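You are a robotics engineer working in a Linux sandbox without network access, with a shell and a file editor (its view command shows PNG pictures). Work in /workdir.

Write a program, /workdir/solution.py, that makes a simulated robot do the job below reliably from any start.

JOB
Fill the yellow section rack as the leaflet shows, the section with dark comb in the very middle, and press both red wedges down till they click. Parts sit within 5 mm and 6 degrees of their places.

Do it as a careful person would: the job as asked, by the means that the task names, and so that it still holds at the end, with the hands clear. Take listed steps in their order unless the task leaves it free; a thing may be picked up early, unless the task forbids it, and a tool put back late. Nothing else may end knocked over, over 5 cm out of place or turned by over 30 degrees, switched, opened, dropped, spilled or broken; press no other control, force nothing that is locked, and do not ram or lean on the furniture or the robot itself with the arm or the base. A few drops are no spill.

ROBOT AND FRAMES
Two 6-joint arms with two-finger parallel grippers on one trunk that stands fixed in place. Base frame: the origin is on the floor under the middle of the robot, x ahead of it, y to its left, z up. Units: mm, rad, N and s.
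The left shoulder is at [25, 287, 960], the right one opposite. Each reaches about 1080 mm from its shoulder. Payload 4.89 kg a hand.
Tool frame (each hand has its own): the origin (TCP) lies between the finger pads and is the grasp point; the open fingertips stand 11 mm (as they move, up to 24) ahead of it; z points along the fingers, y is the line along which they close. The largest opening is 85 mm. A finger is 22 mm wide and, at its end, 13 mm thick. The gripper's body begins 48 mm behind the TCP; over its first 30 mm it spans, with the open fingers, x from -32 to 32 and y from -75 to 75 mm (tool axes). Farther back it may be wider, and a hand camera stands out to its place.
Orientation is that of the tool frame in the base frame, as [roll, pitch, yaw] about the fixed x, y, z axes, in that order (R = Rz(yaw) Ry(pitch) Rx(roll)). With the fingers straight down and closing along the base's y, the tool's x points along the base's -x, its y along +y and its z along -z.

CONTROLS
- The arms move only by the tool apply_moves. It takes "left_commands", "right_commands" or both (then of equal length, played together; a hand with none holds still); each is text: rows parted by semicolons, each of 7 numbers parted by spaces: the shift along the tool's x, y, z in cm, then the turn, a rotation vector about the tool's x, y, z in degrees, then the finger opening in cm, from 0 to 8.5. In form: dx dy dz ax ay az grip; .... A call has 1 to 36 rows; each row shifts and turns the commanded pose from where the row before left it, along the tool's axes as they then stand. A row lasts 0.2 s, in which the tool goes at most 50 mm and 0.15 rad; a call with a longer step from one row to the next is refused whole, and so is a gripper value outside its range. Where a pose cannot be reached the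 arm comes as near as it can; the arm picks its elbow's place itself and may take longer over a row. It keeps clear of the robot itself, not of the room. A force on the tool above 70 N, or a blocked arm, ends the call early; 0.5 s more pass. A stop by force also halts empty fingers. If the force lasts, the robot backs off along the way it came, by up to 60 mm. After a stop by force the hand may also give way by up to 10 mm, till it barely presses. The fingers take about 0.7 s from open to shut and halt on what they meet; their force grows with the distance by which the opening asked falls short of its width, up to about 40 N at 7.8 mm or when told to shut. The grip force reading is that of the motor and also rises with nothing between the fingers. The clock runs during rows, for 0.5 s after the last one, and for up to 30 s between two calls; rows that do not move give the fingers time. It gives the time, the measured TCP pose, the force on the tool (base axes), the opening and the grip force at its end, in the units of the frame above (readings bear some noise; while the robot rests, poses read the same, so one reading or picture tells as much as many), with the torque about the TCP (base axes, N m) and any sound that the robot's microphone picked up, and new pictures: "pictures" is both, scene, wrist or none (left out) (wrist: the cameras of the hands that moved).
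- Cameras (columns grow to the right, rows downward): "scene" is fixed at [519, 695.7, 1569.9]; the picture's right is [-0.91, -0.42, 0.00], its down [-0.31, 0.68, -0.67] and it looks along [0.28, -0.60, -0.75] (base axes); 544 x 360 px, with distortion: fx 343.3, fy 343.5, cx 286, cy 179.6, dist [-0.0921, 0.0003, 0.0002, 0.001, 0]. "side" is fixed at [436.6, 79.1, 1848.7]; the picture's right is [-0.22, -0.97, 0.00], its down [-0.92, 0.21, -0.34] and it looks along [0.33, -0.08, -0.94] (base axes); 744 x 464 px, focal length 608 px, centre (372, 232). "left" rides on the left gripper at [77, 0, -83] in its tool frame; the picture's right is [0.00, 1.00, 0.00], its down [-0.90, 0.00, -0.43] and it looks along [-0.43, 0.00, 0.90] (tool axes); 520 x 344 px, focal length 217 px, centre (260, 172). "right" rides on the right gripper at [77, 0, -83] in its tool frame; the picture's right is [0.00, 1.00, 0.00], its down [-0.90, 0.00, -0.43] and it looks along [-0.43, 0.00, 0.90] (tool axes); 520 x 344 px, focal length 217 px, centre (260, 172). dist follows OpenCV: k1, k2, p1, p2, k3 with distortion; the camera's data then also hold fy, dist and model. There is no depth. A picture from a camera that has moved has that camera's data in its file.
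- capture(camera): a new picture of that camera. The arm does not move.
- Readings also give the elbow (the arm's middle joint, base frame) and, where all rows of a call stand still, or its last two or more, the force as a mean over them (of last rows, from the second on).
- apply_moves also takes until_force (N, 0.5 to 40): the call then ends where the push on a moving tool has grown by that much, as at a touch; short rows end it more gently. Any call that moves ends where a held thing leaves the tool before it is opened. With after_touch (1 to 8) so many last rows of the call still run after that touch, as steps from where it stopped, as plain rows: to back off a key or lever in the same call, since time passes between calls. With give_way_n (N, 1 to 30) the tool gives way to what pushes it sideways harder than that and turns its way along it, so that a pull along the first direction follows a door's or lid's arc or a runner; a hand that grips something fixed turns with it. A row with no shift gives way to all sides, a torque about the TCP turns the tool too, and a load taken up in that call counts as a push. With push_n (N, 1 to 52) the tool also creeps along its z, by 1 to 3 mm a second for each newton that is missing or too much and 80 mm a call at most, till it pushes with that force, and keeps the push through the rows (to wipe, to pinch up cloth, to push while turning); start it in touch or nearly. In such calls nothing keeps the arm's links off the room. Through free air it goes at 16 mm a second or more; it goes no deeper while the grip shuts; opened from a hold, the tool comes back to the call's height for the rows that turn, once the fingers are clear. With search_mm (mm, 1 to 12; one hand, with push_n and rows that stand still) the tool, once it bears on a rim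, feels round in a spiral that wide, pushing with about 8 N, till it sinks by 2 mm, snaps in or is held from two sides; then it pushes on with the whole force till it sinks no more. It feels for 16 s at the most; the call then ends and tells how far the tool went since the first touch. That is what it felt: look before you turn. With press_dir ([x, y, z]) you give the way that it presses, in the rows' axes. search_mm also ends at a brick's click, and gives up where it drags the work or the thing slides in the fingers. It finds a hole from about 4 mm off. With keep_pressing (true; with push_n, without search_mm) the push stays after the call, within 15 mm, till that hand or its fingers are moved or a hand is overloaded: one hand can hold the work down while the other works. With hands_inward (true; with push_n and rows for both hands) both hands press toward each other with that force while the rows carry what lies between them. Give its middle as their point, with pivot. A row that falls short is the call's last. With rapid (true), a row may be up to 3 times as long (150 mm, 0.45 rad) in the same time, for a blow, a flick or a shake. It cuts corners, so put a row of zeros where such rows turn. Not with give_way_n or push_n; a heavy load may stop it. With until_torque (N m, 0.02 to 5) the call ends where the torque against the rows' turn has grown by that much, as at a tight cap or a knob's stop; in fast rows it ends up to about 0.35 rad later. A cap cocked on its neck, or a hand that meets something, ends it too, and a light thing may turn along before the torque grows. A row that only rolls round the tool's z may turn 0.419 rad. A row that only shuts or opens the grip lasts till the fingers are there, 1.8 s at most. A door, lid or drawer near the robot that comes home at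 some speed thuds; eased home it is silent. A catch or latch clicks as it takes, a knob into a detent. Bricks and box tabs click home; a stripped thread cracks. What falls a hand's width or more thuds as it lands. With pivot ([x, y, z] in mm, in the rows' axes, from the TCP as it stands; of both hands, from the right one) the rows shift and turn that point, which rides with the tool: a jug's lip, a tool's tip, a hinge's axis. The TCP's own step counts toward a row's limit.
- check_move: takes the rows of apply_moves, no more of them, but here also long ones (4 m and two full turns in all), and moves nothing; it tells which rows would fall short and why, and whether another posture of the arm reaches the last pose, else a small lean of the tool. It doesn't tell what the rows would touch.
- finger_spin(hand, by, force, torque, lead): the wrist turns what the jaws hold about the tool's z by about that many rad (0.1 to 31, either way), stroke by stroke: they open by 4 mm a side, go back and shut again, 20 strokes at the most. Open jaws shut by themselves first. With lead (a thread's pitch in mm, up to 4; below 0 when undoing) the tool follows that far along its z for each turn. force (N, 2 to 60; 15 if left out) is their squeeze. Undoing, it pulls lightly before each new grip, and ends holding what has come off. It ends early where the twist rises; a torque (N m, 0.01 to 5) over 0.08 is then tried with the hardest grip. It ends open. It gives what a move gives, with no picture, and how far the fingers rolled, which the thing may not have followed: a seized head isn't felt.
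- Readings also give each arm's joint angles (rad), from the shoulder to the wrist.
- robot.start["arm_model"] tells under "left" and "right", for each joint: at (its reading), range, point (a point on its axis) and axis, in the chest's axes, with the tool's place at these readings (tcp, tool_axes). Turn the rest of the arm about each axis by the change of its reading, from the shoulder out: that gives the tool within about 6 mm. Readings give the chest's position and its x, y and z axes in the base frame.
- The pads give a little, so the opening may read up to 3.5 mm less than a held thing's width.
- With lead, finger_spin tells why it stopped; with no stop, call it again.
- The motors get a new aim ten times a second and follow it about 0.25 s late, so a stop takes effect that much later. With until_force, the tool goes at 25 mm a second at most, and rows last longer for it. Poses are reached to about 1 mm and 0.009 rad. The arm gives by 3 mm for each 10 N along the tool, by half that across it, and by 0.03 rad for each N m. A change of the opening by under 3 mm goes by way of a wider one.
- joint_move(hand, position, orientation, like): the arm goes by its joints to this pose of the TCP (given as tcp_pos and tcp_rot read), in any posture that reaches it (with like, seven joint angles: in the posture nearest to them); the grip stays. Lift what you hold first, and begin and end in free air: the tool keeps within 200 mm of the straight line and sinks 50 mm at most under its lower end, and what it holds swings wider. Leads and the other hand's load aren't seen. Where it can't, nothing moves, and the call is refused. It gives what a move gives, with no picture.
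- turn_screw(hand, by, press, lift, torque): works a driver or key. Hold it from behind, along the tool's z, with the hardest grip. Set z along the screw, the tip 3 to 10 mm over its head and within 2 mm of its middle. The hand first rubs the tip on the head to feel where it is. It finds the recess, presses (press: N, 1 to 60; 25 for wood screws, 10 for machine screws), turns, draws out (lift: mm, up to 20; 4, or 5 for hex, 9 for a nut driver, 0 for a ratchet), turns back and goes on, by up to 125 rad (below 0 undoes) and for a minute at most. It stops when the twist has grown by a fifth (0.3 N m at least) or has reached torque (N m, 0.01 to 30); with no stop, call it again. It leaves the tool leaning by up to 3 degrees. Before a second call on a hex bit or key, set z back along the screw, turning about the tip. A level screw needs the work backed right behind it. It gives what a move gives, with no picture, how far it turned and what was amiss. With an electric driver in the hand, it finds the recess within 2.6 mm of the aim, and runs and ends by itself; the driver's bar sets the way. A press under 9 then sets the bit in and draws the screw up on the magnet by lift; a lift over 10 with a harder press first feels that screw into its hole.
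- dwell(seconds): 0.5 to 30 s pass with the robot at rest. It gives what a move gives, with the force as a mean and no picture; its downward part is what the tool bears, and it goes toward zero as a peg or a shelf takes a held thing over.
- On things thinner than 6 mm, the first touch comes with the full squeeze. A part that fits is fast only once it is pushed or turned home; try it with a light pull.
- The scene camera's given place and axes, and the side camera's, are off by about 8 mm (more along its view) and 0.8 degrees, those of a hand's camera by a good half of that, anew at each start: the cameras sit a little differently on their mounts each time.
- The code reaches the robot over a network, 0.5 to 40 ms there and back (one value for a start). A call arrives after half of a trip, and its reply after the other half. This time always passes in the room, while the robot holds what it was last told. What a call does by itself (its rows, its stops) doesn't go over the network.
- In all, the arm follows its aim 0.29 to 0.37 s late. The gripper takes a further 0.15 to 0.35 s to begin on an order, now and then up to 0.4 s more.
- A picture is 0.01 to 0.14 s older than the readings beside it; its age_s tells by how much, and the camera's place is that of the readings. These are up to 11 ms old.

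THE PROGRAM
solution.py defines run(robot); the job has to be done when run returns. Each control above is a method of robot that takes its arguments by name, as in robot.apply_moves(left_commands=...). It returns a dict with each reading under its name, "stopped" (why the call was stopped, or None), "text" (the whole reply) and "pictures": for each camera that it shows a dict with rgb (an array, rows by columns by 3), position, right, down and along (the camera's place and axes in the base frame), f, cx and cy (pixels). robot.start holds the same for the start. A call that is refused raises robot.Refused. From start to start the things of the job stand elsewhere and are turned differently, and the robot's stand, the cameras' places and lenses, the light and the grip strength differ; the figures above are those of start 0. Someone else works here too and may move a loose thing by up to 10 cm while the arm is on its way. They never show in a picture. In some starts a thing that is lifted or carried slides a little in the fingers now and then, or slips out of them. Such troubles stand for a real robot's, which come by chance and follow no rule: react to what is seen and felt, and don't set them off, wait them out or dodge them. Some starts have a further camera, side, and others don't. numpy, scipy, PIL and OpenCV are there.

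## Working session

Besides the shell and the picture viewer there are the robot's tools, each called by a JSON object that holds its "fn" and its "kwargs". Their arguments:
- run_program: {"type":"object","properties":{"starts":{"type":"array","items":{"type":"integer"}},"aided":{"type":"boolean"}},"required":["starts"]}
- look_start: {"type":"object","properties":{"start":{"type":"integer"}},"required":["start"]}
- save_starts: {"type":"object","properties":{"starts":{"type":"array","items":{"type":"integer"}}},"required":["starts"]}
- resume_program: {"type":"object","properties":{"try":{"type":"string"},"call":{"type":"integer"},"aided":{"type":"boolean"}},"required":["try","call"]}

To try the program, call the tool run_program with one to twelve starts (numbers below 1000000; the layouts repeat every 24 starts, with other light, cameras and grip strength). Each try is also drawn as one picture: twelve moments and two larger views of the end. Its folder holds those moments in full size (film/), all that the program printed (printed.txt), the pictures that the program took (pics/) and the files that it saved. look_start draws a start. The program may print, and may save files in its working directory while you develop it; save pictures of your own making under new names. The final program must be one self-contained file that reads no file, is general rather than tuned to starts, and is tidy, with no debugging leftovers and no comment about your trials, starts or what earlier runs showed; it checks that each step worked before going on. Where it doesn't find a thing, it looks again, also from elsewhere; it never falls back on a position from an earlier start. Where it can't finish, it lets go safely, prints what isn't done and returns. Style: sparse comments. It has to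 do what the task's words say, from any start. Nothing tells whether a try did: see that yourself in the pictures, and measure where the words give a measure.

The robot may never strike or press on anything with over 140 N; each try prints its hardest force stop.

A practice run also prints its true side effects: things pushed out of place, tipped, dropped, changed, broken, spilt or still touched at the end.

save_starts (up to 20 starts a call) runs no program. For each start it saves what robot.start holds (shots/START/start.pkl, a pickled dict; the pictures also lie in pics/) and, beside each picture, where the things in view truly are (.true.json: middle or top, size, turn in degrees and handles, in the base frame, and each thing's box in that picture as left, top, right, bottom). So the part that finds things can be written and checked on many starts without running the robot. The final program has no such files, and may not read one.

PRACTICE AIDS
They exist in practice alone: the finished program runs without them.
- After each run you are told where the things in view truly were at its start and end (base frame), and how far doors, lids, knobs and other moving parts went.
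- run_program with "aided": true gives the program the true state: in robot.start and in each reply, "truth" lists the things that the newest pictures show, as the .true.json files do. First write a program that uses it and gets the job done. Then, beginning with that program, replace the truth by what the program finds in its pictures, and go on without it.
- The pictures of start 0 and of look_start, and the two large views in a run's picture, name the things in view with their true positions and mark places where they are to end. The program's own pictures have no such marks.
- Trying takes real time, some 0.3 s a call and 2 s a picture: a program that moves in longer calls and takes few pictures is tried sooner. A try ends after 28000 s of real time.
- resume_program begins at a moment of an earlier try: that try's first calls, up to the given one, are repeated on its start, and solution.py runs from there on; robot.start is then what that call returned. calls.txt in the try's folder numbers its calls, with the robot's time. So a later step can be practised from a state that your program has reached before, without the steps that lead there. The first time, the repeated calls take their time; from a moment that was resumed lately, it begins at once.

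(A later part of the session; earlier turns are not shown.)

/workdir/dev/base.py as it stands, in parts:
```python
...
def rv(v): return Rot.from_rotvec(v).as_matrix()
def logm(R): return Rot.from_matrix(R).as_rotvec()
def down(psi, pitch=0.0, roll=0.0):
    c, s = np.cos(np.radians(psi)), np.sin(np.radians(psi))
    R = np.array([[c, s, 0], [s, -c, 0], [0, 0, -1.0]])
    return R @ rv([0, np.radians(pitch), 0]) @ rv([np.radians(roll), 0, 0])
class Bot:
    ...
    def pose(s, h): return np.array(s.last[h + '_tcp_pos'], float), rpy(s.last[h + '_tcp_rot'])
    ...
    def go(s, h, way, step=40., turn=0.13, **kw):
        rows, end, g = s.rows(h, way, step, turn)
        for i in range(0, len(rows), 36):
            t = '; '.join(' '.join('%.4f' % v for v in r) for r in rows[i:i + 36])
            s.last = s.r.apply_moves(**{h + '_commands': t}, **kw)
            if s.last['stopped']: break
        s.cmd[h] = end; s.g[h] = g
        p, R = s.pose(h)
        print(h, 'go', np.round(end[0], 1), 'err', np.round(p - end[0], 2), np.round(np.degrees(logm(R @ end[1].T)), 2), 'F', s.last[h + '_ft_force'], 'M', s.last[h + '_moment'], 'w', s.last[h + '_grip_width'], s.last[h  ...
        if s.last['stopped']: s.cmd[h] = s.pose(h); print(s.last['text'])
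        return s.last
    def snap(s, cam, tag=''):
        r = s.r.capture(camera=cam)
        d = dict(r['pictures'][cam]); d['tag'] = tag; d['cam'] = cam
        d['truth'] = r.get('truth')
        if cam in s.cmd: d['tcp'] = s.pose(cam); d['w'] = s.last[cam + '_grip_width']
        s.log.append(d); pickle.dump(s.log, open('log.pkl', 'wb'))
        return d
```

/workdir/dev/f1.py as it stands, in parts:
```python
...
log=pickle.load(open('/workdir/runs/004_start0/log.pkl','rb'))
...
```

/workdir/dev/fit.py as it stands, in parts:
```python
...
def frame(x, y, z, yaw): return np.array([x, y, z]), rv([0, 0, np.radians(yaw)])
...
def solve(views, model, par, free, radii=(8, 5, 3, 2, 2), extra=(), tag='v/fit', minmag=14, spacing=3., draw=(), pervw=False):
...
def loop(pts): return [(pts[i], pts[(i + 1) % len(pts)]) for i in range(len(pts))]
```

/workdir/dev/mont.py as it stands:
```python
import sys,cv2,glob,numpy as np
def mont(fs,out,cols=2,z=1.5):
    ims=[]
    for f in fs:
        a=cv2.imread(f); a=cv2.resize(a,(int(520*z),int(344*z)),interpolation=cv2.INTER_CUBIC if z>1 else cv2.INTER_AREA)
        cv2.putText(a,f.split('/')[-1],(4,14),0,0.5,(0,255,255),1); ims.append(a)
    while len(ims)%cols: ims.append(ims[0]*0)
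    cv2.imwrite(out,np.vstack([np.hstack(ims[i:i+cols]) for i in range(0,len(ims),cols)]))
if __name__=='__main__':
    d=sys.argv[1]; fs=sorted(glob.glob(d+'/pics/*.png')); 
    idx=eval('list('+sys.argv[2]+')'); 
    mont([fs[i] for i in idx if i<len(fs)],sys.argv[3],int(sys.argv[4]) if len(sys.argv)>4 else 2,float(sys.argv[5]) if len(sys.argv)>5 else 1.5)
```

View /workdir/v/a.png

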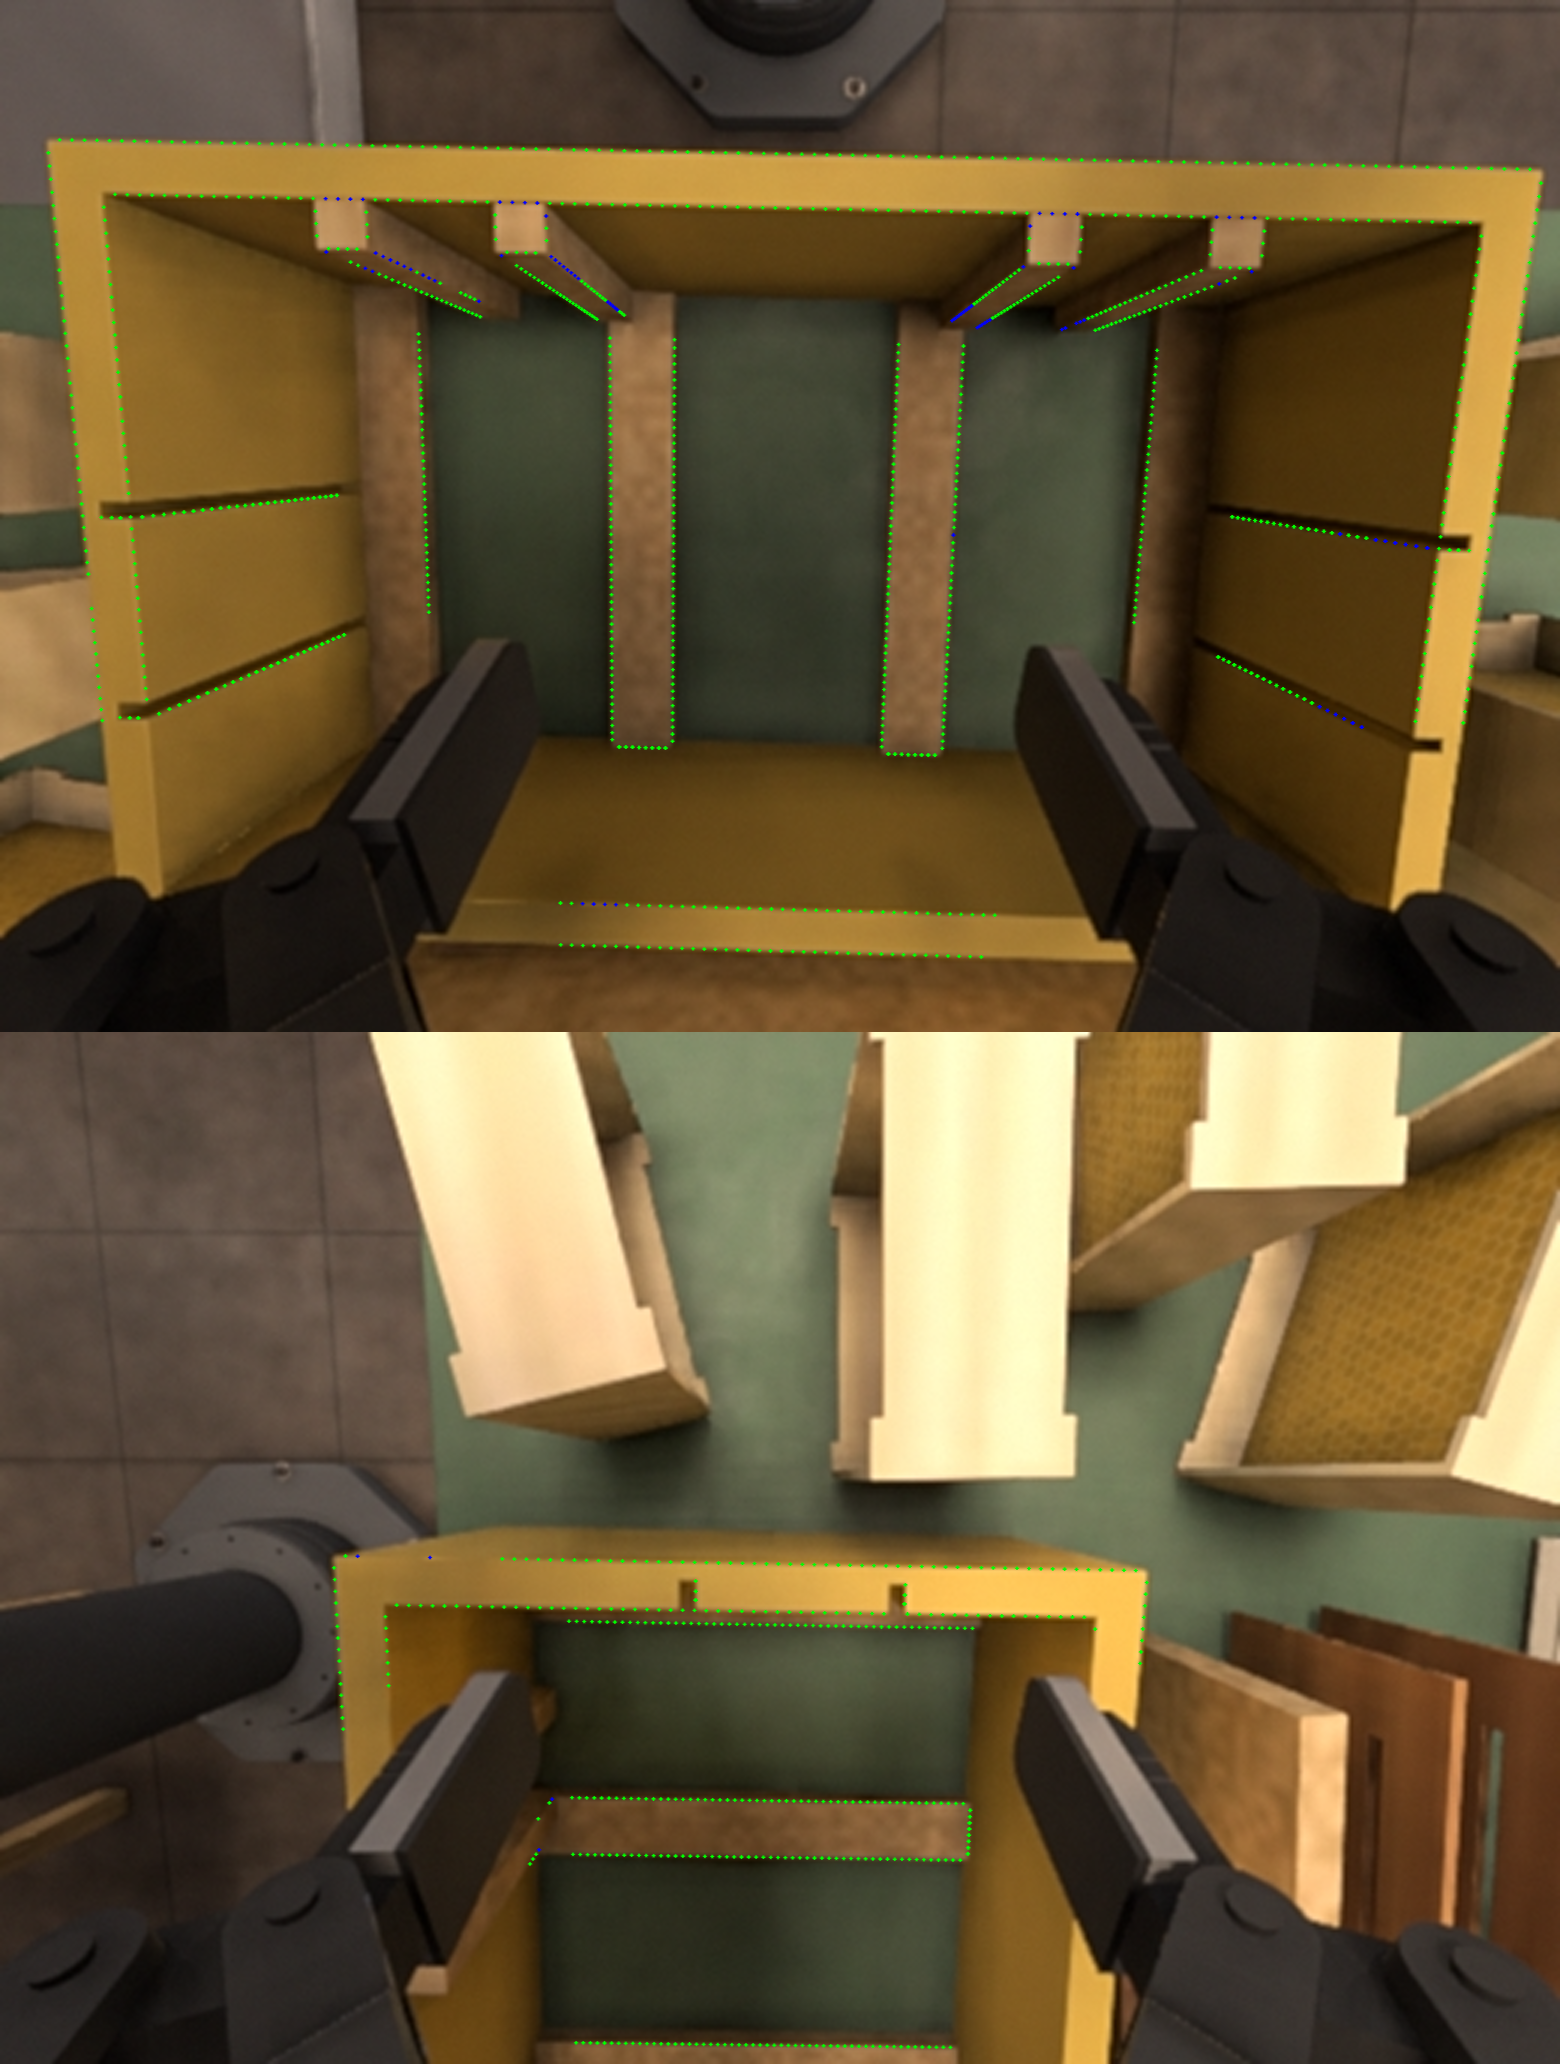

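```bash
cd /workdir/dev; cat > f2.py <<'E'
from f1 import *
p=pickle.load(open('p1.pkl','rb'))
V=log[0:13]+[log[19],log[20]]
p.update(s1=39,s2=-13.5,sw=4,sd=6)
p,_,_=solve(V,rack,p,['s1','s2','sw','sd','rw','rd'],radii=(1.5,1.5))
C={k:p[k] for k in ['tx','ty','tz','rx','ry','rz','df','dcx','dcy','k1']}
T=[(660,281,13),(765,263,1),(834,327,2),(913,256,-15)]
def sec(p,d):
    S=[];B=[]
    for i in range(4):
        o,R=frame(p[f'x{i}'],p[f'y{i}'],740,p[f'a{i}']); w,n,l,e,H=p['W']/2,p['N']/2,p['L']/2,p['E'],p['H']
        s=loop([(-w,-l,H),(w,-l,H),(w,-e,H),(n,-e,H),(n,e,H),(w,e,H),(w,l,H),(-w,l,H),(-w,e,H),(-n,e,H),(-n,-e,H),(-w,-e,H)])
        s+=[((a*w,b*l,0),(a*w,b*l,H)) for a in(-1,1) for b in(-1,1)]
        S.append(np.array(s,float)@R.T+o); B+=[(o,R,(-n,-l,H-3),(n,l,H)),(o,R,(-w,-l,0),(w,-l+3,H)),(o,R,(-w,l-3,0),(w,l,H)),(o,R,(-1,-l,0),(1,l,H))]
    return np.vstack(S),B
q=dict(C,W=47,N=41,L=108,E=42,H=108)
for i,t in enumerate(T): q.update({f'x{i}':t[0],f'y{i}':t[1],f'a{i}':t[2]})
F=[f'{k}{i}' for i in range(4) for k in 'xya']
V=[log[i] for i in (0,1,7,13,14,20,16)]
q,_,_=solve(V,sec,q,F+['W','N','L','E','H'],radii=(3,2,1.5,1.5))
def wedge(p,d):
    S=[];B=[]
    for i in range(2):
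        o,R=frame(p[f'x{i}'],p[f'y{i}'],740,p[f'a{i}']); w,l,H,h,w2,l2=p['W']/2,p['L']/2,p['H'],p['h'],p['W2']/2,p['L2']/2
        s=loop([(-w,-l,H),(w,-l,H),(w,l,H),(-w,l,H)])+loop([(-w,-l,h),(w,-l,h),(w,l,h),(-w,l,h)])
        s+=[((a*w,b*l,h),(a*w,b*l,H)) for a in(-1,1) for b in(-1,1)]
        s+=[((a*w2,b*l2,50),(a*w2,b*l2,h)) for a in(-1,1) for b in(-1,1)]
        S.append(np.array(s,float)@R.T+o); B+=[(o,R,(-w,-l,h),(w,l,H)),(o,R,(-w2,-l2,0),(w2,l2,h))]
    return np.vstack(S),B
q=dict(C,W=11,L=46,H=102,h=80,W2=11,L2=30,x0=673,y0=471,a0=-8,x1=729,y1=463,a1=-8)
V=[log[i] for i in (14,15,16,17,18,13,0)]
q,_,_=solve(V,wedge,q,[f'{k}{i}' for i in range(2) for k in 'xya']+['W','L','H','h','W2','L2'],radii=(4,3,2,1.5,1.5),minmag=6,spacing=2)
ims=[]
for j,c in ((14,(450,220)),(15,(260,160)),(16,(260,180)),(17,(260,180)),(18,(260,165)),(13,(240,285))):
    a=log[j]['rgb'][...,::-1]; x,y=c; a=a[y-59:y+59,x-70:x+70]
    ims.append(cv2.resize((255*(a/255.)**.7).astype(np.uint8),None,fx=4,fy=4,interpolation=cv2.INTER_CUBIC))
cv2.imwrite('../v/a.png',np.vstack([np.hstack(ims[:3]),np.hstack(ims[3:])]))
a=log[22]['rgb'][::-1,::-1,::-1]
cv2.imwrite('../v/b.png',cv2.resize(a[95:305,150:480],None,fx=5,fy=5,interpolation=cv2.INTER_CUBIC))
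E
python3 f2.py
```

```text
mad [0.14, 0.15, 0.16, 0.17, 0.15, 0.12, 0.22, 0.11, 0.12, 0.16, 0.13, 0.12, 0.1, 0.15, 0.18] n [1162, 1045, 1253, 833, 909, 850, 688, 395, 1050, 836, 1033, 796, 662, 559, 333]
{'s1': 38.89, 's2': -13.55, 'sw': 3.89, 'sd': 7.53, 'rw': 12.17, 'rd': -78.02}
mad [0.34, 0.31, 0.25, 0.25, 0.26, 0.14, 0.17] n [532, 402, 425, 369, 351, 347, 211]
{'x0': 660.23, 'y0': 280.55, 'a0': 13.44, 'x1': 765.07, 'y1': 263.06, 'a1': 0.98, 'x2': 833.75, 'y2': 327.08, 'a2': 1.77, 'x3': 913.28, 'y3': 256.55, 'a3': -14.47, 'W': 46.96, 'N': 41.42, 'L': 107.89, 'E': 39.87, 'H': 108.29}
mad [0.27, 0.25, 0.3, 0.19, 0.19, 0.24, 0.48] n [179, 245, 278, 257, 254, 274, 292]
{'x0': 673.44, 'y0': 470.89, 'a0': -7.85, 'x1': 728.79, 'y1': 463.09, 'a1': -7.8, 'W': 10.95, 'L': 45.05, 'H': 101.91, 'h': 76.53, 'W2': 11.08, 'L2': 29.41}
```

View /workdir/v/a.png

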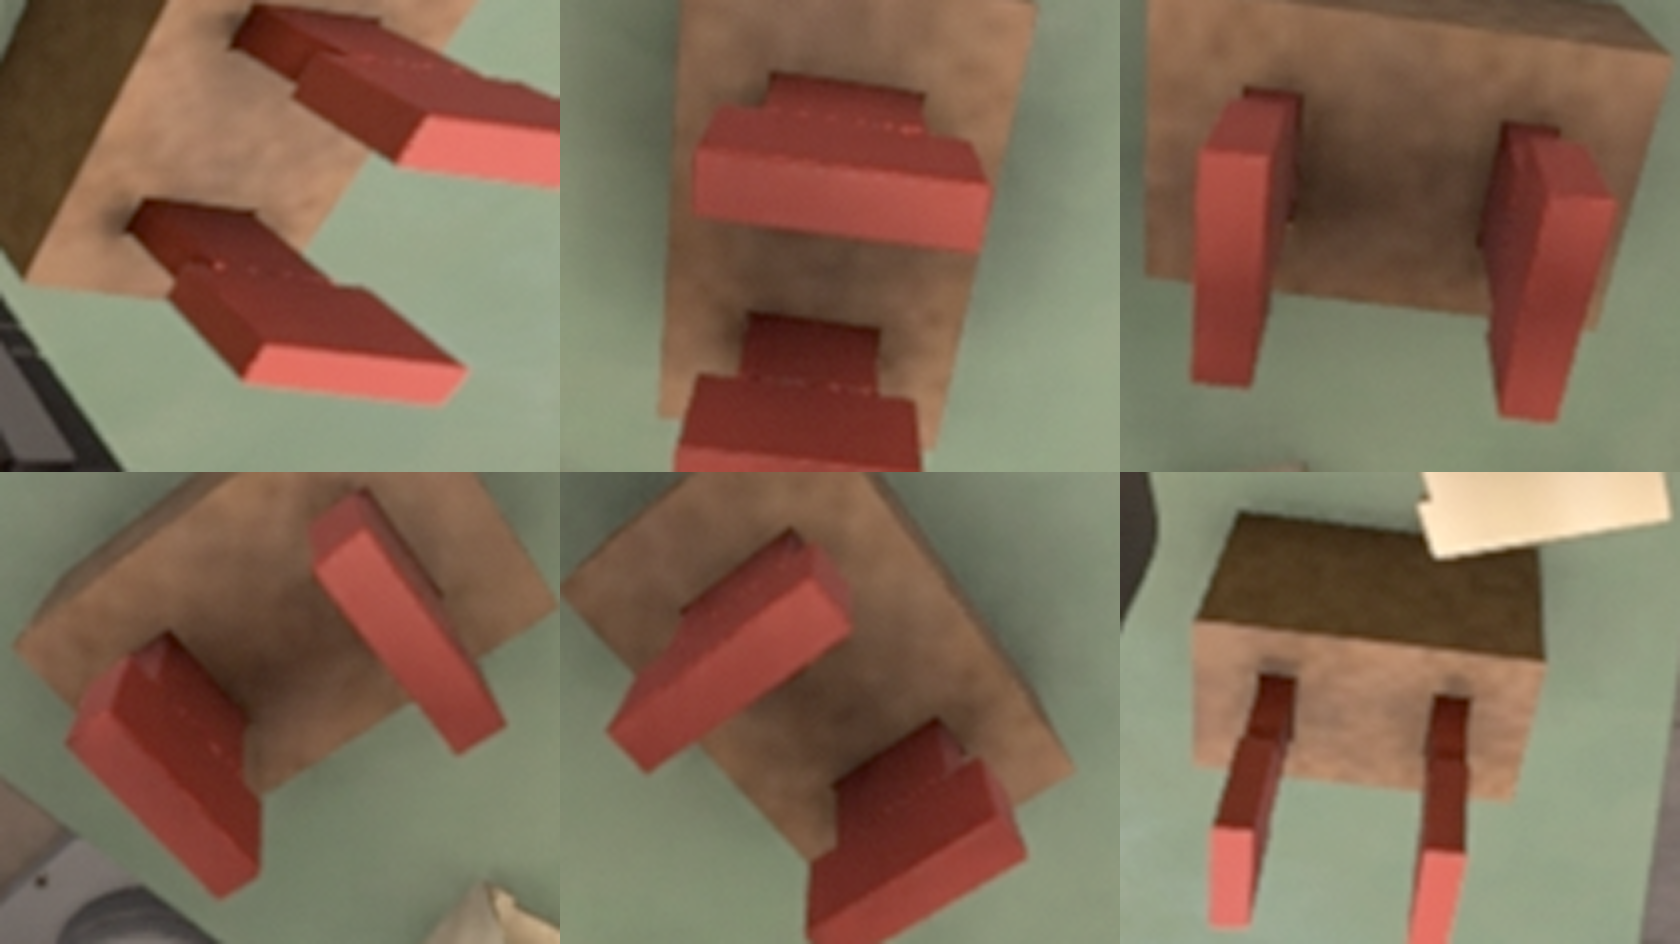

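View /workdir/v/b.png

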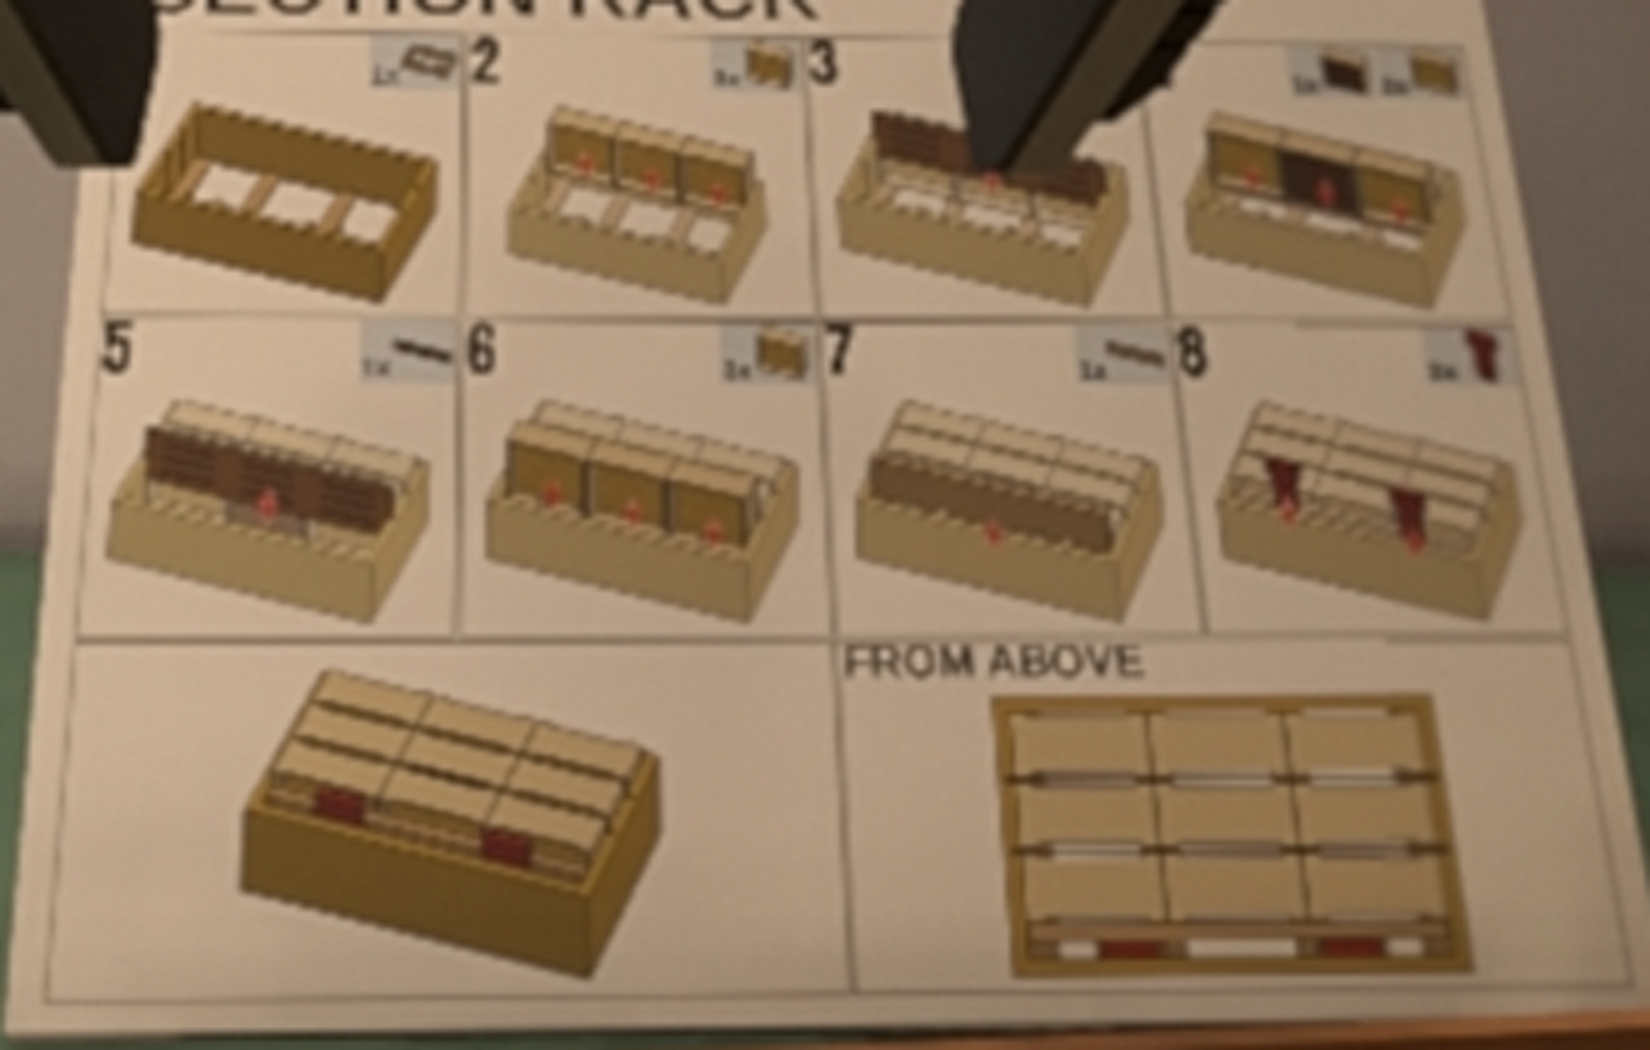

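```bash
cd /workdir/dev; cat > ik.py <<'E'
from base import *
import json,glob
d=pickle.load(open('../shots/0/start.pkl','rb'))
M=d['arm_model']; J=[0,1,3,4,5,6]
def fk(h,q):
    m=M[h]; R=np.eye(3); t=np.zeros(3); ax=[];pt=[]
    for k,j in enumerate(J):
        a=np.array(m['axis'][j]); a/=np.linalg.norm(a); p=np.array(m['point'][j])
        ax.append(R@a); pt.append(R@p+t)
        Rj=rv(a*(q[k]-m['at'][j])); t=R@(p-Rj@p)+t; R=R@Rj
    return R@np.array(m['tcp'])+t+[0,0,960], R@np.array(m['tool_axes']).T, np.array(ax), np.array(pt)+[0,0,960]
def ik(h,p,R,q=None):
    q=np.array(M[h]['at'])[J] if q is None else q.copy()
    lo,hi=np.array(M[h]['range'])[J].T
    for it in range(120):
        p0,R0,ax,pt=fk(h,q)
        e=np.r_[p-p0,300*logm(R@R0.T)]
        if np.linalg.norm(e)<.05: break
        Jm=np.vstack([np.cross(ax,p0-pt).T,300*ax.T])
        dq=np.linalg.solve(Jm.T@Jm+25*np.eye(6),Jm.T@e); dq*=min(1,.3/abs(dq).max()); q=np.clip(q+dq,lo,hi)
    return q,np.linalg.norm(e)
def things(s):
    best=[]
    for f in glob.glob(f'/workdir/shots/{s}/pics/*.true.json'):
        t=json.load(open(f))['things']
        if len(t)>len(best): best=t
    return best
if __name__=='__main__':
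  print(fk('left',np.array([0.314,0.916,1.012,2.697,1.794,0.229]))[0])
  for s in range(24):
    T=things(s); o=[]
    for t in [t for t in T if t['name'][:3]=='fol']+[t for t in T if t['name'][:3]=='slo']:
        best=None
        for off in (0,40,80,120,150):
          for th in (0,15,30,45):
            for h,sg in(('left',1),('right',-1)):
                a=t['yaw']+90; u=rv([0,0,np.radians(a)])@[0,sg,0]
                R=down(a+90*sg,-th); p=np.array([*t['centre'][:2],835.])+u*off
                q,e=ik(h,p,R)
                if e<.3 and q[2]>.2 and (best is None or off/3+th<best[0]): best=(off/3+th,h[0],off,th,round(q[2],2))
        o.append((t['centre'][:2],t['yaw'],best and best[1:]))
    print(s,o)
E
time python3 ik.py
cd ..; cat > dev/e2.py <<'E'
def run(robot):
    b = Bot(robot)
    b.go('right', [([560, -420, 1100], down(180))])
    L = 'left'
    b.go(L, [([720, 100, 950], down(90))])
    for i in range(3): b.go(L, [(None, None)])
    for i in range(3):
        b.last = robot.dwell(seconds=0.5); print(b.last['left_tcp_pos'], b.last['left_tcp_rot'])
    print('small steps')
    for i in range(1, 6): b.go(L, [([720 + .4 * i, 100, 950], down(90 + .1 * i))])
    for i in range(4, -1, -1): b.go(L, [([720 + .4 * i, 100, 950], down(90 + .1 * i))])
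    print('big')
    for i in range(2):
        b.go(L, [([720, 100, 900], None)]); b.go(L, [(None, None)])
        b.go(L, [([720, 100, 1000], None)]); b.go(L, [(None, None)])
    b.go(L, [([720, 100, 1000], down(90, 30))]); b.go(L, [(None, None)])
    b.go(L, [([720, 100, 1000], down(90, 0))]); b.go(L, [(None, None)])
    b.go(L, [([720, -100, 1000], down(90, 0))]); b.go(L, [(None, None)])
    b.go(L, [([720, 100, 1000], down(90, 0))]); b.go(L, [(None, None)])
    print('tips')
    b.go(L, [([709, 12, 920], down(90))])
    for g in (85, 60, 41, 25, 12, 0):
        b.cmd[L] = b.pose(L)
        b.go(L, [([709, 12, 920], down(90), g)]); b.snap(L)
    for g in (0, 12, 41, 60, 85):
        b.go(L, [([760, 600, 920], down(90), g)])
        b.go(L, [([760, 600, 775], down(90), g)])
        b.go(L, [([760, 600, 745], None)], step=2, until_force=4)
        b.go(L, [([760, 600, 920], None)])
    print('push rack')
    b.go(L, [([770, 12, 920], down(90), 0)])
    b.go(L, [([770, 12, 840], None)])
    b.go(L, [([795, 12, 840], None)], step=2, until_force=3)
    b.go(L, [([795, 12, 840], None)], step=1, until_force=10)
    b.go(L, [([770, 12, 840], None)])
    b.go(L, [([770, 12, 920], None)])
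E
cat dev/base.py dev/e2.py > solution.py; sed -i "s/; print(s.last\['text'\])//" solution.py dev/base.py
```

```text
[929.64619458  53.02101705 981.7471014 ]
0 [([873.0, -13.0], -87.0, ('r', 0, 0, np.float64(0.3))), ([911.0, -11.0], -87.0, ('l', 40, 15, np.float64(0.36))), ([946.0, -9.0], -87.0, ('l', 40, 30, np.float64(0.23)))]
1 [([900.0, 40.0], -85.0, ('l', 40, 0, np.float64(0.39))), ([937.0, 43.0], -85.0, ('l', 40, 15, np.float64(0.31))), ([972.0, 46.0], -85.0, ('l', 0, 45, np.float64(0.23)))]
2 [([875.0, 32.0], -94.0, ('l', 0, 0, np.float64(0.39))), ([913.0, 30.0], -94.0, ('l', 80, 0, np.float64(0.23))), ([948.0, 28.0], -94.0, ('r', 0, 45, np.float64(0.23)))]
3 [([887.0, 46.0], -101.0, ('l', 0, 0, np.float64(0.33))), ([924.0, 39.0], -101.0, ('r', 0, 30, np.float64(0.38))), ([958.0, 33.0], -101.0, ('r', 40, 30, np.float64(0.25)))]
4 [([890.0, 34.0], -89.0, ('l', 40, 0, np.float64(0.44))), ([927.0, 35.0], -89.0, ('l', 40, 15, np.float64(0.31))), ([962.0, 36.0], -89.0, ('l', 80, 30, np.float64(0.24)))]
5 [([881.0, 25.0], -101.0, ('l', 0, 0, np.float64(0.27))), ([918.0, 17.0], -101.0, ('r', 40, 15, np.float64(0.41))), ([952.0, 11.0], -101.0, ('r', 80, 15, np.float64(0.28)))]
6 [([892.0, -8.0], -87.0, ('r', 40, 0, np.float64(0.23))), ([929.0, -6.0], -87.0, ('l', 0, 30, np.float64(0.28))), ([964.0, -4.0], -87.0, ('l', 40, 45, np.float64(0.27)))]
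7 [([889.0, -6.0], -84.0, ('l', 40, 0, np.float64(0.28))), ([926.0, -2.0], -84.0, ('l', 40, 15, np.float64(0.27))), ([961.0, 1.0], -84.0, ('l', 0, 45, np.float64(0.25)))]
8 [([903.0, 33.0], -77.0, ('l', 40, 0, np.float64(0.38))), ([940.0, 41.0], -77.0, ('l', 80, 0, np.float64(0.23))), ([974.0, 49.0], -77.0, ('l', 80, 15, np.float64(0.29)))]
9 [([910.0, 18.0], -93.0, ('l', 80, 0, np.float64(0.23))), ([948.0, 16.0], -93.0, ('r', 0, 45, np.float64(0.25))), ([983.0, 14.0], -93.0, ('r', 120, 45, np.float64(0.26)))]
10 [([882.0, 28.0], -101.0, ('l', 0, 0, np.float64(0.28))), ([918.0, 21.0], -101.0, ('r', 40, 15, np.float64(0.39))), ([953.0, 14.0], -101.0, ('r', 80, 15, np.float64(0.25)))]
11 [([903.0, 27.0], -100.0, ('l', 80, 0, np.float64(0.24))), ([940.0, 20.0], -100.0, ('r', 0, 30, np.float64(0.23))), ([975.0, 14.0], -100.0, ('r', 80, 30, np.float64(0.34)))]
12 [([860.0, 1.0], -82.0, ('l', 0, 0, np.float64(0.39))), ([897.0, 6.0], -82.0, ('l', 40, 0, np.float64(0.26))), ([932.0, 11.0], -82.0, ('l', 40, 15, np.float64(0.3)))]
13 [([857.0, 12.0], -93.0, ('l', 0, 0, np.float64(0.48))), ([895.0, 10.0], -93.0, ('l', 0, 15, np.float64(0.35))), ([929.0, 9.0], -93.0, ('r', 0, 30, np.float64(0.26)))]
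14 [([872.0, 11.0], -93.0, ('l', 0, 0, np.float64(0.3))), ([909.0, 9.0], -93.0, ('r', 80, 0, np.float64(0.21))), ([944.0, 7.0], -93.0, ('r', 40, 30, np.float64(0.28)))]
15 [([909.0, 21.0], -93.0, ('l', 80, 0, np.float64(0.27))), ([946.0, 19.0], -93.0, ('r', 0, 45, np.float64(0.27))), ([981.0, 17.0], -93.0, ('r', 120, 45, np.float64(0.29)))]
16 [([875.0, 8.0], -84.0, ('l', 0, 0, np.float64(0.23))), ([913.0, 12.0], -84.0, ('l', 0, 15, np.float64(0.24))), ([947.0, 15.0], -84.0, ('l', 80, 15, np.float64(0.3)))]
17 [([904.0, 31.0], -96.0, ('l', 0, 15, np.float64(0.29))), ([941.0, 27.0], -96.0, ('r', 40, 30, np.float64(0.35))), ([976.0, 23.0], -96.0, ('r', 120, 30, np.float64(0.3)))]
18 [([907.0, 42.0], -87.0, ('l', 40, 0, np.float64(0.29))), ([944.0, 44.0], -87.0, ('l', 0, 30, np.float64(0.3))), ([979.0, 45.0], -87.0, ('l', 120, 30, np.float64(0.25)))]
19 [([896.0, 33.0], -96.0, ('l', 40, 0, np.float64(0.3))), ([933.0, 29.0], -96.0, ('r', 80, 15, np.float64(0.3))), ([968.0, 25.0], -96.0, ('r', 40, 45, np.float64(0.28)))]
20 [([865.0, 38.0], -94.0, ('l', 0, 0, np.float64(0.52))), ([902.0, 35.0], -94.0, ('l', 40, 0, np.float64(0.24))), ([937.0, 33.0], -94.0, ('l', 40, 30, np.float64(0.24)))]
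21 [([903.0, 16.0], -78.0, ('l', 40, 0, np.float64(0.27))), ([940.0, 24.0], -78.0, ('l', 40, 15, np.float64(0.35))), ([974.0, 31.0], -78.0, ('l', 40, 30, np.float64(0.35)))]
22 [([911.0, 9.0], -97.0, ('r', 80, 0, np.float64(0.27))), ([949.0, 4.0], -97.0, ('r', 80, 15, np.float64(0.2))), ([983.0, 0.0], -97.0, ('r', 120, 30, np.float64(0.33)))]
23 [([882.0, 22.0], -98.0, ('l', 0, 0, np.float64(0.23))), ([919.0, 16.0], -98.0, ('r', 40, 15, np.float64(0.34))), ([954.0, 12.0], -98.0, ('r', 40, 30, np.float64(0.31)))]
real	3m0.662s
user	3m0.329s
sys	0m0.174s
```

{"fn": "run_program", "kwargs": {"starts": [0], "aided": true}}

```text
start 0: the program ran to its end; ended at 102 s after 73 calls; force stops 0; side effects: none; picture: runs/005_start0/film.png
truly, at the start (base frame, mm): section rack middle [709.0, 12.0, 789.0], turned -91.0 degrees; new section middle [660.0, 281.0, 794.0], turned -77.0 degrees; new section middle [765.0, 263.0, 794.0], turned -89.0 degrees; new section middle [834.0, 327.0, 794.0], turned -88.0 degrees; new section middle [913.0, 256.0, 794.0], turned -105.0 degrees; bait section middle [678.0, -407.0, 794.0], turned -76.0 degrees; new section middle [671.0, -244.0, 794.0], turned -90.0 degrees; new section middle [747.0, -267.0, 794.0], turned -86.0 degrees; new section middle [843.0, -252.0, 794.0], turned -98.0 degrees; new section middle [959.0, -257.0, 794.0], turned -85.0 degrees; slotted separator middle [911.0, -11.0, 790.0], turned -87.0 degrees; slotted separator middle [946.0, -9.0, 790.0], turned -87.0 degrees; follower board middle [873.0, -13.0, 791.0], turned -87.0 degrees; wedge middle [673.0, 471.0, 794.0], turned -98.0 degrees; wedge middle [729.0, 463.0, 794.0], turned -98.0 degrees
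truly, at the end (base frame, mm): section rack middle [718.0, 13.0, 789.0], turned -91.0 degrees; new section middle [660.0, 281.0, 794.0], turned -77.0 degrees; new section middle [765.0, 263.0, 794.0], turned -89.0 degrees; new section middle [834.0, 327.0, 794.0], turned -88.0 degrees; new section middle [913.0, 256.0, 794.0], turned -105.0 degrees; bait section middle [678.0, -407.0, 794.0], turned -76.0 degrees; new section middle [671.0, -244.0, 794.0], turned -90.0 degrees; new section middle [747.0, -267.0, 794.0], turned -86.0 degrees; new section middle [843.0, -252.0, 794.0], turned -98.0 degrees; new section middle [959.0, -257.0, 794.0], turned -85.0 degrees; slotted separator middle [911.0, -11.0, 790.0], turned -87.0 degrees; slotted separator middle [946.0, -9.0, 790.0], turned -87.0 degrees; follower board middle [873.0, -13.0, 791.0], turned -87.0 degrees; wedge middle [673.0, 471.0, 794.0], turned -98.0 degrees; wedge middle [729.0, 463.0, 794.0], turned -98.0 degrees; board rest middle [909.0, -11.0, 753.0], turned -87.0 degrees
left hand): the force on the tool changed by as much as was asked; the commanded pose now lies on the row's line, as far along as the tool got
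left go [760. 600. 920.] err [-1.6  1.8  0.3] [ 0.   -0.07  0.  ] F [0.9, 0.6, 1.2] M [-0.01, 0.0, 0.0] w 41.0 0.1 t 72.0 
left go [760. 600. 920.] err [0.  1.  0.4] [-0.    0.02  0.01] F [-0.7, 0.0, -0.2] M [0.01, 0.02, -0.01] w 59.9 0.1 t 73.6 
left go [760. 600. 775.] err [-0.2  1.2 -1.7] [-0.    0.09  0.01] F [-0.2, -0.2, -0.5] M [0.0, -0.01, -0.04] w 59.9 0.1 t 75.1 
left go [760. 600. 745.] err [ 0.3  0.5 14. ] [-0.    0.02  0.01] F [0.4, 0.0, 1.4] M [-0.02, -0.02, 0.02] w 59.9 0.0 t 77.9 stopped in row 11 (left hand): the force on the tool changed by as much as was asked; the commanded pose now lies on the row's line, as far along as the tool got
left go [760. 600. 920.] err [ 1.4 -1.6  0.5] [0. 0. 0.] F [-0.3, 0.4, 0.4] M [0.03, 0.02, 0.02] w 59.9 0.0 t 79.6 
left go [760. 600. 920.] err [ 1.5 -1.3 -0.4] [-0.    0.02  0.01] F [0.0, 0.5, -0.1] M [-0.02, 0.0, 0.01] w 84.8 0.1 t 81.1 
left go [760. 600. 775.] err [ 0.8 -3.2 -0.3] [-0.    0.09  0.01] F [-0.3, 0.5, -0.2] M [-0.03, 0.0, -0.01] w 84.8 0.0 t 82.6 
left go [760. 600. 745.] err [0.3 0.3 5.9] [-0.    0.02  0.01] F [0.5, 0.3, 0.1] M [-0.02, -0.02, -0.02] w 85.1 0.4 t 86.2 stopped in row 15 (left hand): the force on the tool changed by as much as was asked; the commanded pose now lies on the row's line, as far along as the tool got
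left go [760. 600. 920.] err [ 1.1 -1.2  0.6] [0.11 0.   0.  ] F [-0.7, 1.2, 0.1] M [0.01, 0.02, 0.03] w 84.8 0.1 t 87.9 
push rack
left go [770.  12. 920.] err [ 0.  -0.1 -0.3] [-0.    0.02  0.13] F [0.2, -0.5, 0.2] M [0.02, 0.01, 0.0] w 0.2 24.7 t 92.5 
left go [770.  12. 840.] err [-0.2 -0.7  0.5] [-0.    0.02  0.13] F [0.5, -1.2, 0.1] M [0.04, -0.04, -0.02] w 0.2 24.8 t 94.6 
left go [795.  12. 840.] err [-10.2  -1.3   0.1] [-0.    0.02  0.13] F [-0.2, -0.9, 0.4] M [0.0, 0.01, -0.02] w 0.2 25.1 t 97.2 stopped in row 10 (left hand): the force on the tool changed by as much as was asked; the commanded pose now lies on the row's line, as far along as the tool got
left go [795.  12. 840.] err [-1.6  0.6 -0.2] [0. 0. 0.] F [-2.4, -0.5, 0.3] M [0.0, 0.0, 0.01] w 0.2 24.5 t 100.1 
left go [770.  12. 840.] err [-1.3  0.1 -0.4] [ 0.   -0.11 -0.  ] F [-0.1, 0.4, -0.1] M [0.01, 0.0, -0.01] w 0.2 24.4 t 101.0 
left go [770.  12. 920.] err [ 0.4  0.2 -0.8] [ 0.   -0.06 -0.  ] F [0.6, 0.2, 0.4] M [0.02, -0.03, 0.02] w 0.2 25.1 t 102.1
```

```bash
cd /workdir; cut -c1-150 runs/005_start0/printed.txt | sed 's/ F .* w / w /' | head -62; python3 dev/mont.py runs/005_start0 "range(4,10)" v/a.png 2 1.3
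```

```text
right go [ 560. -420. 1100.] err [-0.3 -2.5 -0.4] [ 0.21 -0.   -0.02] w 85.5 0.0 t 1.8 
left go [720. 100. 950.] err [-0.2  0.5  0.2] [-0.23 -0.03  0.01] w 85.4 0.0 t 5.1 
left go [720. 100. 950.] err [-0.4  0.7  0.2] [-0.23 -0.15  0.13] w 85.4 0.1 t 6.0 
left go [720. 100. 950.] err [-0.4  0.7  0.2] [-0.23 -0.15  0.13] w 85.4 0.0 t 6.9 
left go [720. 100. 950.] err [-0.4  0.7  0.2] [-0.23 -0.15  0.13] w 85.4 0.1 t 7.8 
[719.6, 100.7, 950.2] [3.139, 0.004, 1.573]
[719.6, 100.7, 950.2] [3.139, 0.004, 1.573]
[719.6, 100.7, 950.2] [3.139, 0.004, 1.573]
small steps
left go [720.4 100.  950. ] err [-0.5  0.1  0.9] [-0.23 -0.15  0.03] w 85.4 0.0 t 11.8 
left go [720.8 100.  950. ] err [-0.3  0.3  1.1] [-0.23 -0.15 -0.07] w 85.4 0.0 t 12.7 
left go [721.2 100.  950. ] err [-0.3  0.5  0.9] [-0.23 -0.15 -0.17] w 85.4 0.0 t 13.6 
left go [721.6 100.  950. ] err [-0.4 -0.3  0.8] [-0.17 -0.09  0.24] w 85.4 0.1 t 14.5 
left go [722. 100. 950.] err [0.3 0.1 1.1] [-0.17 -0.09  0.14] w 85.4 0.0 t 15.4 
left go [721.6 100.  950. ] err [0.7 0.1 1.1] [-0.17 -0.09  0.24] w 85.4 0.1 t 16.3 
left go [721.2 100.  950. ] err [ 0.1 -0.4 -0.1] [-0.17 -0.09  0.34] w 85.4 0.0 t 17.3 
left go [720.8 100.  950. ] err [ 0.5 -0.4 -0.1] [-0.17 -0.09  0.44] w 85.4 0.0 t 18.2 
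left go [720.4 100.  950. ] err [-0.1 -0.8  0. ] [-0.17 -0.09  0.03] w 85.4 0.1 t 19.1 
left go [720. 100. 950.] err [ 0.3 -0.7  0. ] [-0.17 -0.09  0.13] w 85.4 0.1 t 20.0 
big
left go [720. 100. 900.] err [ 0.2 -0.9 -0.1] [-0.17  0.02  0.13] w 85.4 0.1 t 21.1 
left go [720. 100. 900.] err [ 0.3 -1.   0. ] [-0.17 -0.09  0.13] w 85.4 0.1 t 22.0 
left go [ 720.  100. 1000.] err [0.4 0.4 1. ] [-0.29 -0.09  0.13] w 85.4 0.1 t 23.3 
left go [ 720.  100. 1000.] err [0.5 0.4 0.9] [-0.17 -0.09  0.13] w 85.4 0.0 t 24.2 
left go [720. 100. 900.] err [ 0.2 -0.6  0. ] [-0.17  0.02  0.13] w 85.4 0.1 t 25.6 
left go [720. 100. 900.] err [ 0.2 -0.7  0.4] [-0.17 -0.09  0.13] w 85.4 0.0 t 26.5 
left go [ 720.  100. 1000.] err [-2.5  0.   0.5] [-0.17 -0.09  0.13] w 85.4 0.1 t 27.8 
left go [ 720.  100. 1000.] err [-2.3 -0.1  0.7] [-0.17 -0.09  0.13] w 85.4 0.1 t 28.7 
left go [ 720.  100. 1000.] err [ 0.2 -0.8  0.5] [-0.21  0.08  0.11] w 85.4 0.0 t 30.4 
left go [ 720.  100. 1000.] err [ 0.3 -0.6  0.1] [-0.21  0.18  0.17] w 85.4 0.0 t 31.3 
left go [ 720.  100. 1000.] err [-0.4 -0.6  1.7] [ 0.11 -0.21  0.01] w 85.4 0.1 t 33.0 
left go [ 720.  100. 1000.] err [-0.3 -0.5  1.4] [ 0.11 -0.21  0.01] w 85.4 0.1 t 34.0 
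left go [ 720. -100. 1000.] err [-0.5  0.6  0.2] [ 0.34 -0.09  0.01] w 85.4 0.0 t 35.6 
left go [ 720. -100. 1000.] err [-0.2  0.9  0.4] [ 0.11 -0.09  0.01] w 85.4 0.0 t 36.6 
left go [ 720.  100. 1000.] err [-0.2 -1.   1.4] [ 0.   -0.21  0.01] w 85.4 0.1 t 38.3 
left go [ 720.  100. 1000.] err [-0.7 -0.6  1.5] [ 0.11 -0.21  0.01] w 85.4 0.0 t 39.2 
tips
left go [709.  12. 920.] err [ 0.7 -0.4  1.2] [ 0.23 -0.09  0.01] w 85.4 0.1 t 40.5 
left go [709.  12. 920.] err [ 0.2  0.3 -0.7] [-0.11  0.32  0.01] w 85.4 0.1 t 41.4 
left go [709.  12. 920.] err [ 0.2 -0.1  0.1] [-0.29 -0.44  0.01] w 60.2 0.0 t 43.0 
left go [709.  12. 920.] err [-0.6 -0.9  0.3] [ 0.11 -0.09  0.01] w 41.1 0.0 t 44.7 
left go [709.  12. 920.] err [-0.3  0.7  0.1] [-0.11  0.32  0.01] w 25.1 0.0 t 46.3 
left go [709.  12. 920.] err [-0.4  0.6  0.1] [ 0.11 -0.09  0.01] w 12.2 0.1 t 48.0 
left go [709.  12. 920.] err [ 0.2 -0.3  0.2] [ 0.11 -0.09  0.01] w 0.1 29.1 t 49.6 
left go [760. 600. 920.] err [ 0.1 -0.7 -0.6] [ 0.   -0.09  0.01] w 0.1 29.0 t 53.4 
left go [760. 600. 775.] err [-0.8 -0.1  0.2] [ 0.   -0.03  0.01] w 0.1 29.1 t 54.9 
left go [760. 600. 745.] err [ 0.4 -0.6 18.9] [ 0.   -0.03  0.01] w 0.1 29.7 t 57.2 stopped in row 9 (left h
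left go [760. 600. 920.] err [-0.9 -0.3 -1.2] [0.11 0.   0.  ] w 0.1 29.7 t 58.7 
left go [760. 600. 920.] err [-0.9 -0.7 -0.6] [ 0.11 -0.03  0.01] w 12.1 0.1 t 60.0 
left go [760. 600. 775.] err [ 0.9 -0.7 -1. ] [ 0.   -0.03  0.01] w 12.1 0.1 t 61.5 
left go [760. 600. 745.] err [ 0.   0.2 19.4] [ 0.   -0.03  0.01] w 12.1 0.1 t 63.6 stopped in row 7 (left 
left go [760. 600. 920.] err [ 0.4 -1.4 -1.2] [ 0.11 -0.06 -0.  ] w 12.1 0.0 t 65.1 
left go [760. 600. 920.] err [ 0.6 -0.3 -1. ] [ 0.11 -0.09  0.01] w 41.0 0.0 t 66.6 
left go [760. 600. 775.] err [-0.4 -0.4 -0.9] [-0.    0.09  0.01] w 41.0 0.1 t 68.1 
left go [760. 600. 745.] err [-0.9 -0.4 17.3] [-0.    0.09  0.01] w 41.0 0.0 t 70.5 stopped in row 9 (left hand
left go [760. 600. 920.] err [-1.6  1.8  0.3] [ 0.   -0.07  0.  ] w 41.0 0.1 t 72.0 
left go [760. 600. 920.] err [0.  1.  0.4] [-0.    0.02  0.01] w 59.9 0.1 t 73.6 
left go [760. 600. 775.] err [-0.2  1.2 -1.7] [-0.    0.09  0.01] w 59.9 0.1 t 75.1 
left go [760. 600. 745.] err [ 0.3  0.5 14. ] [-0.    0.02  0.01] w 59.9 0.0 t 77.9 stopped in row 11 (left h
left go [760. 600. 920.] err [ 1.4 -1.6  0.5] [0. 0. 0.] w 59.9 0.0 t 79.6 
left go [760. 600. 920.] err [ 1.5 -1.3 -0.4] [-0.    0.02  0.01] w 84.8 0.1 t 81.1 
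left go [760. 600. 775.] err [ 0.8 -3.2 -0.3] [-0.    0.09  0.01] w 84.8 0.0 t 82.6 
```

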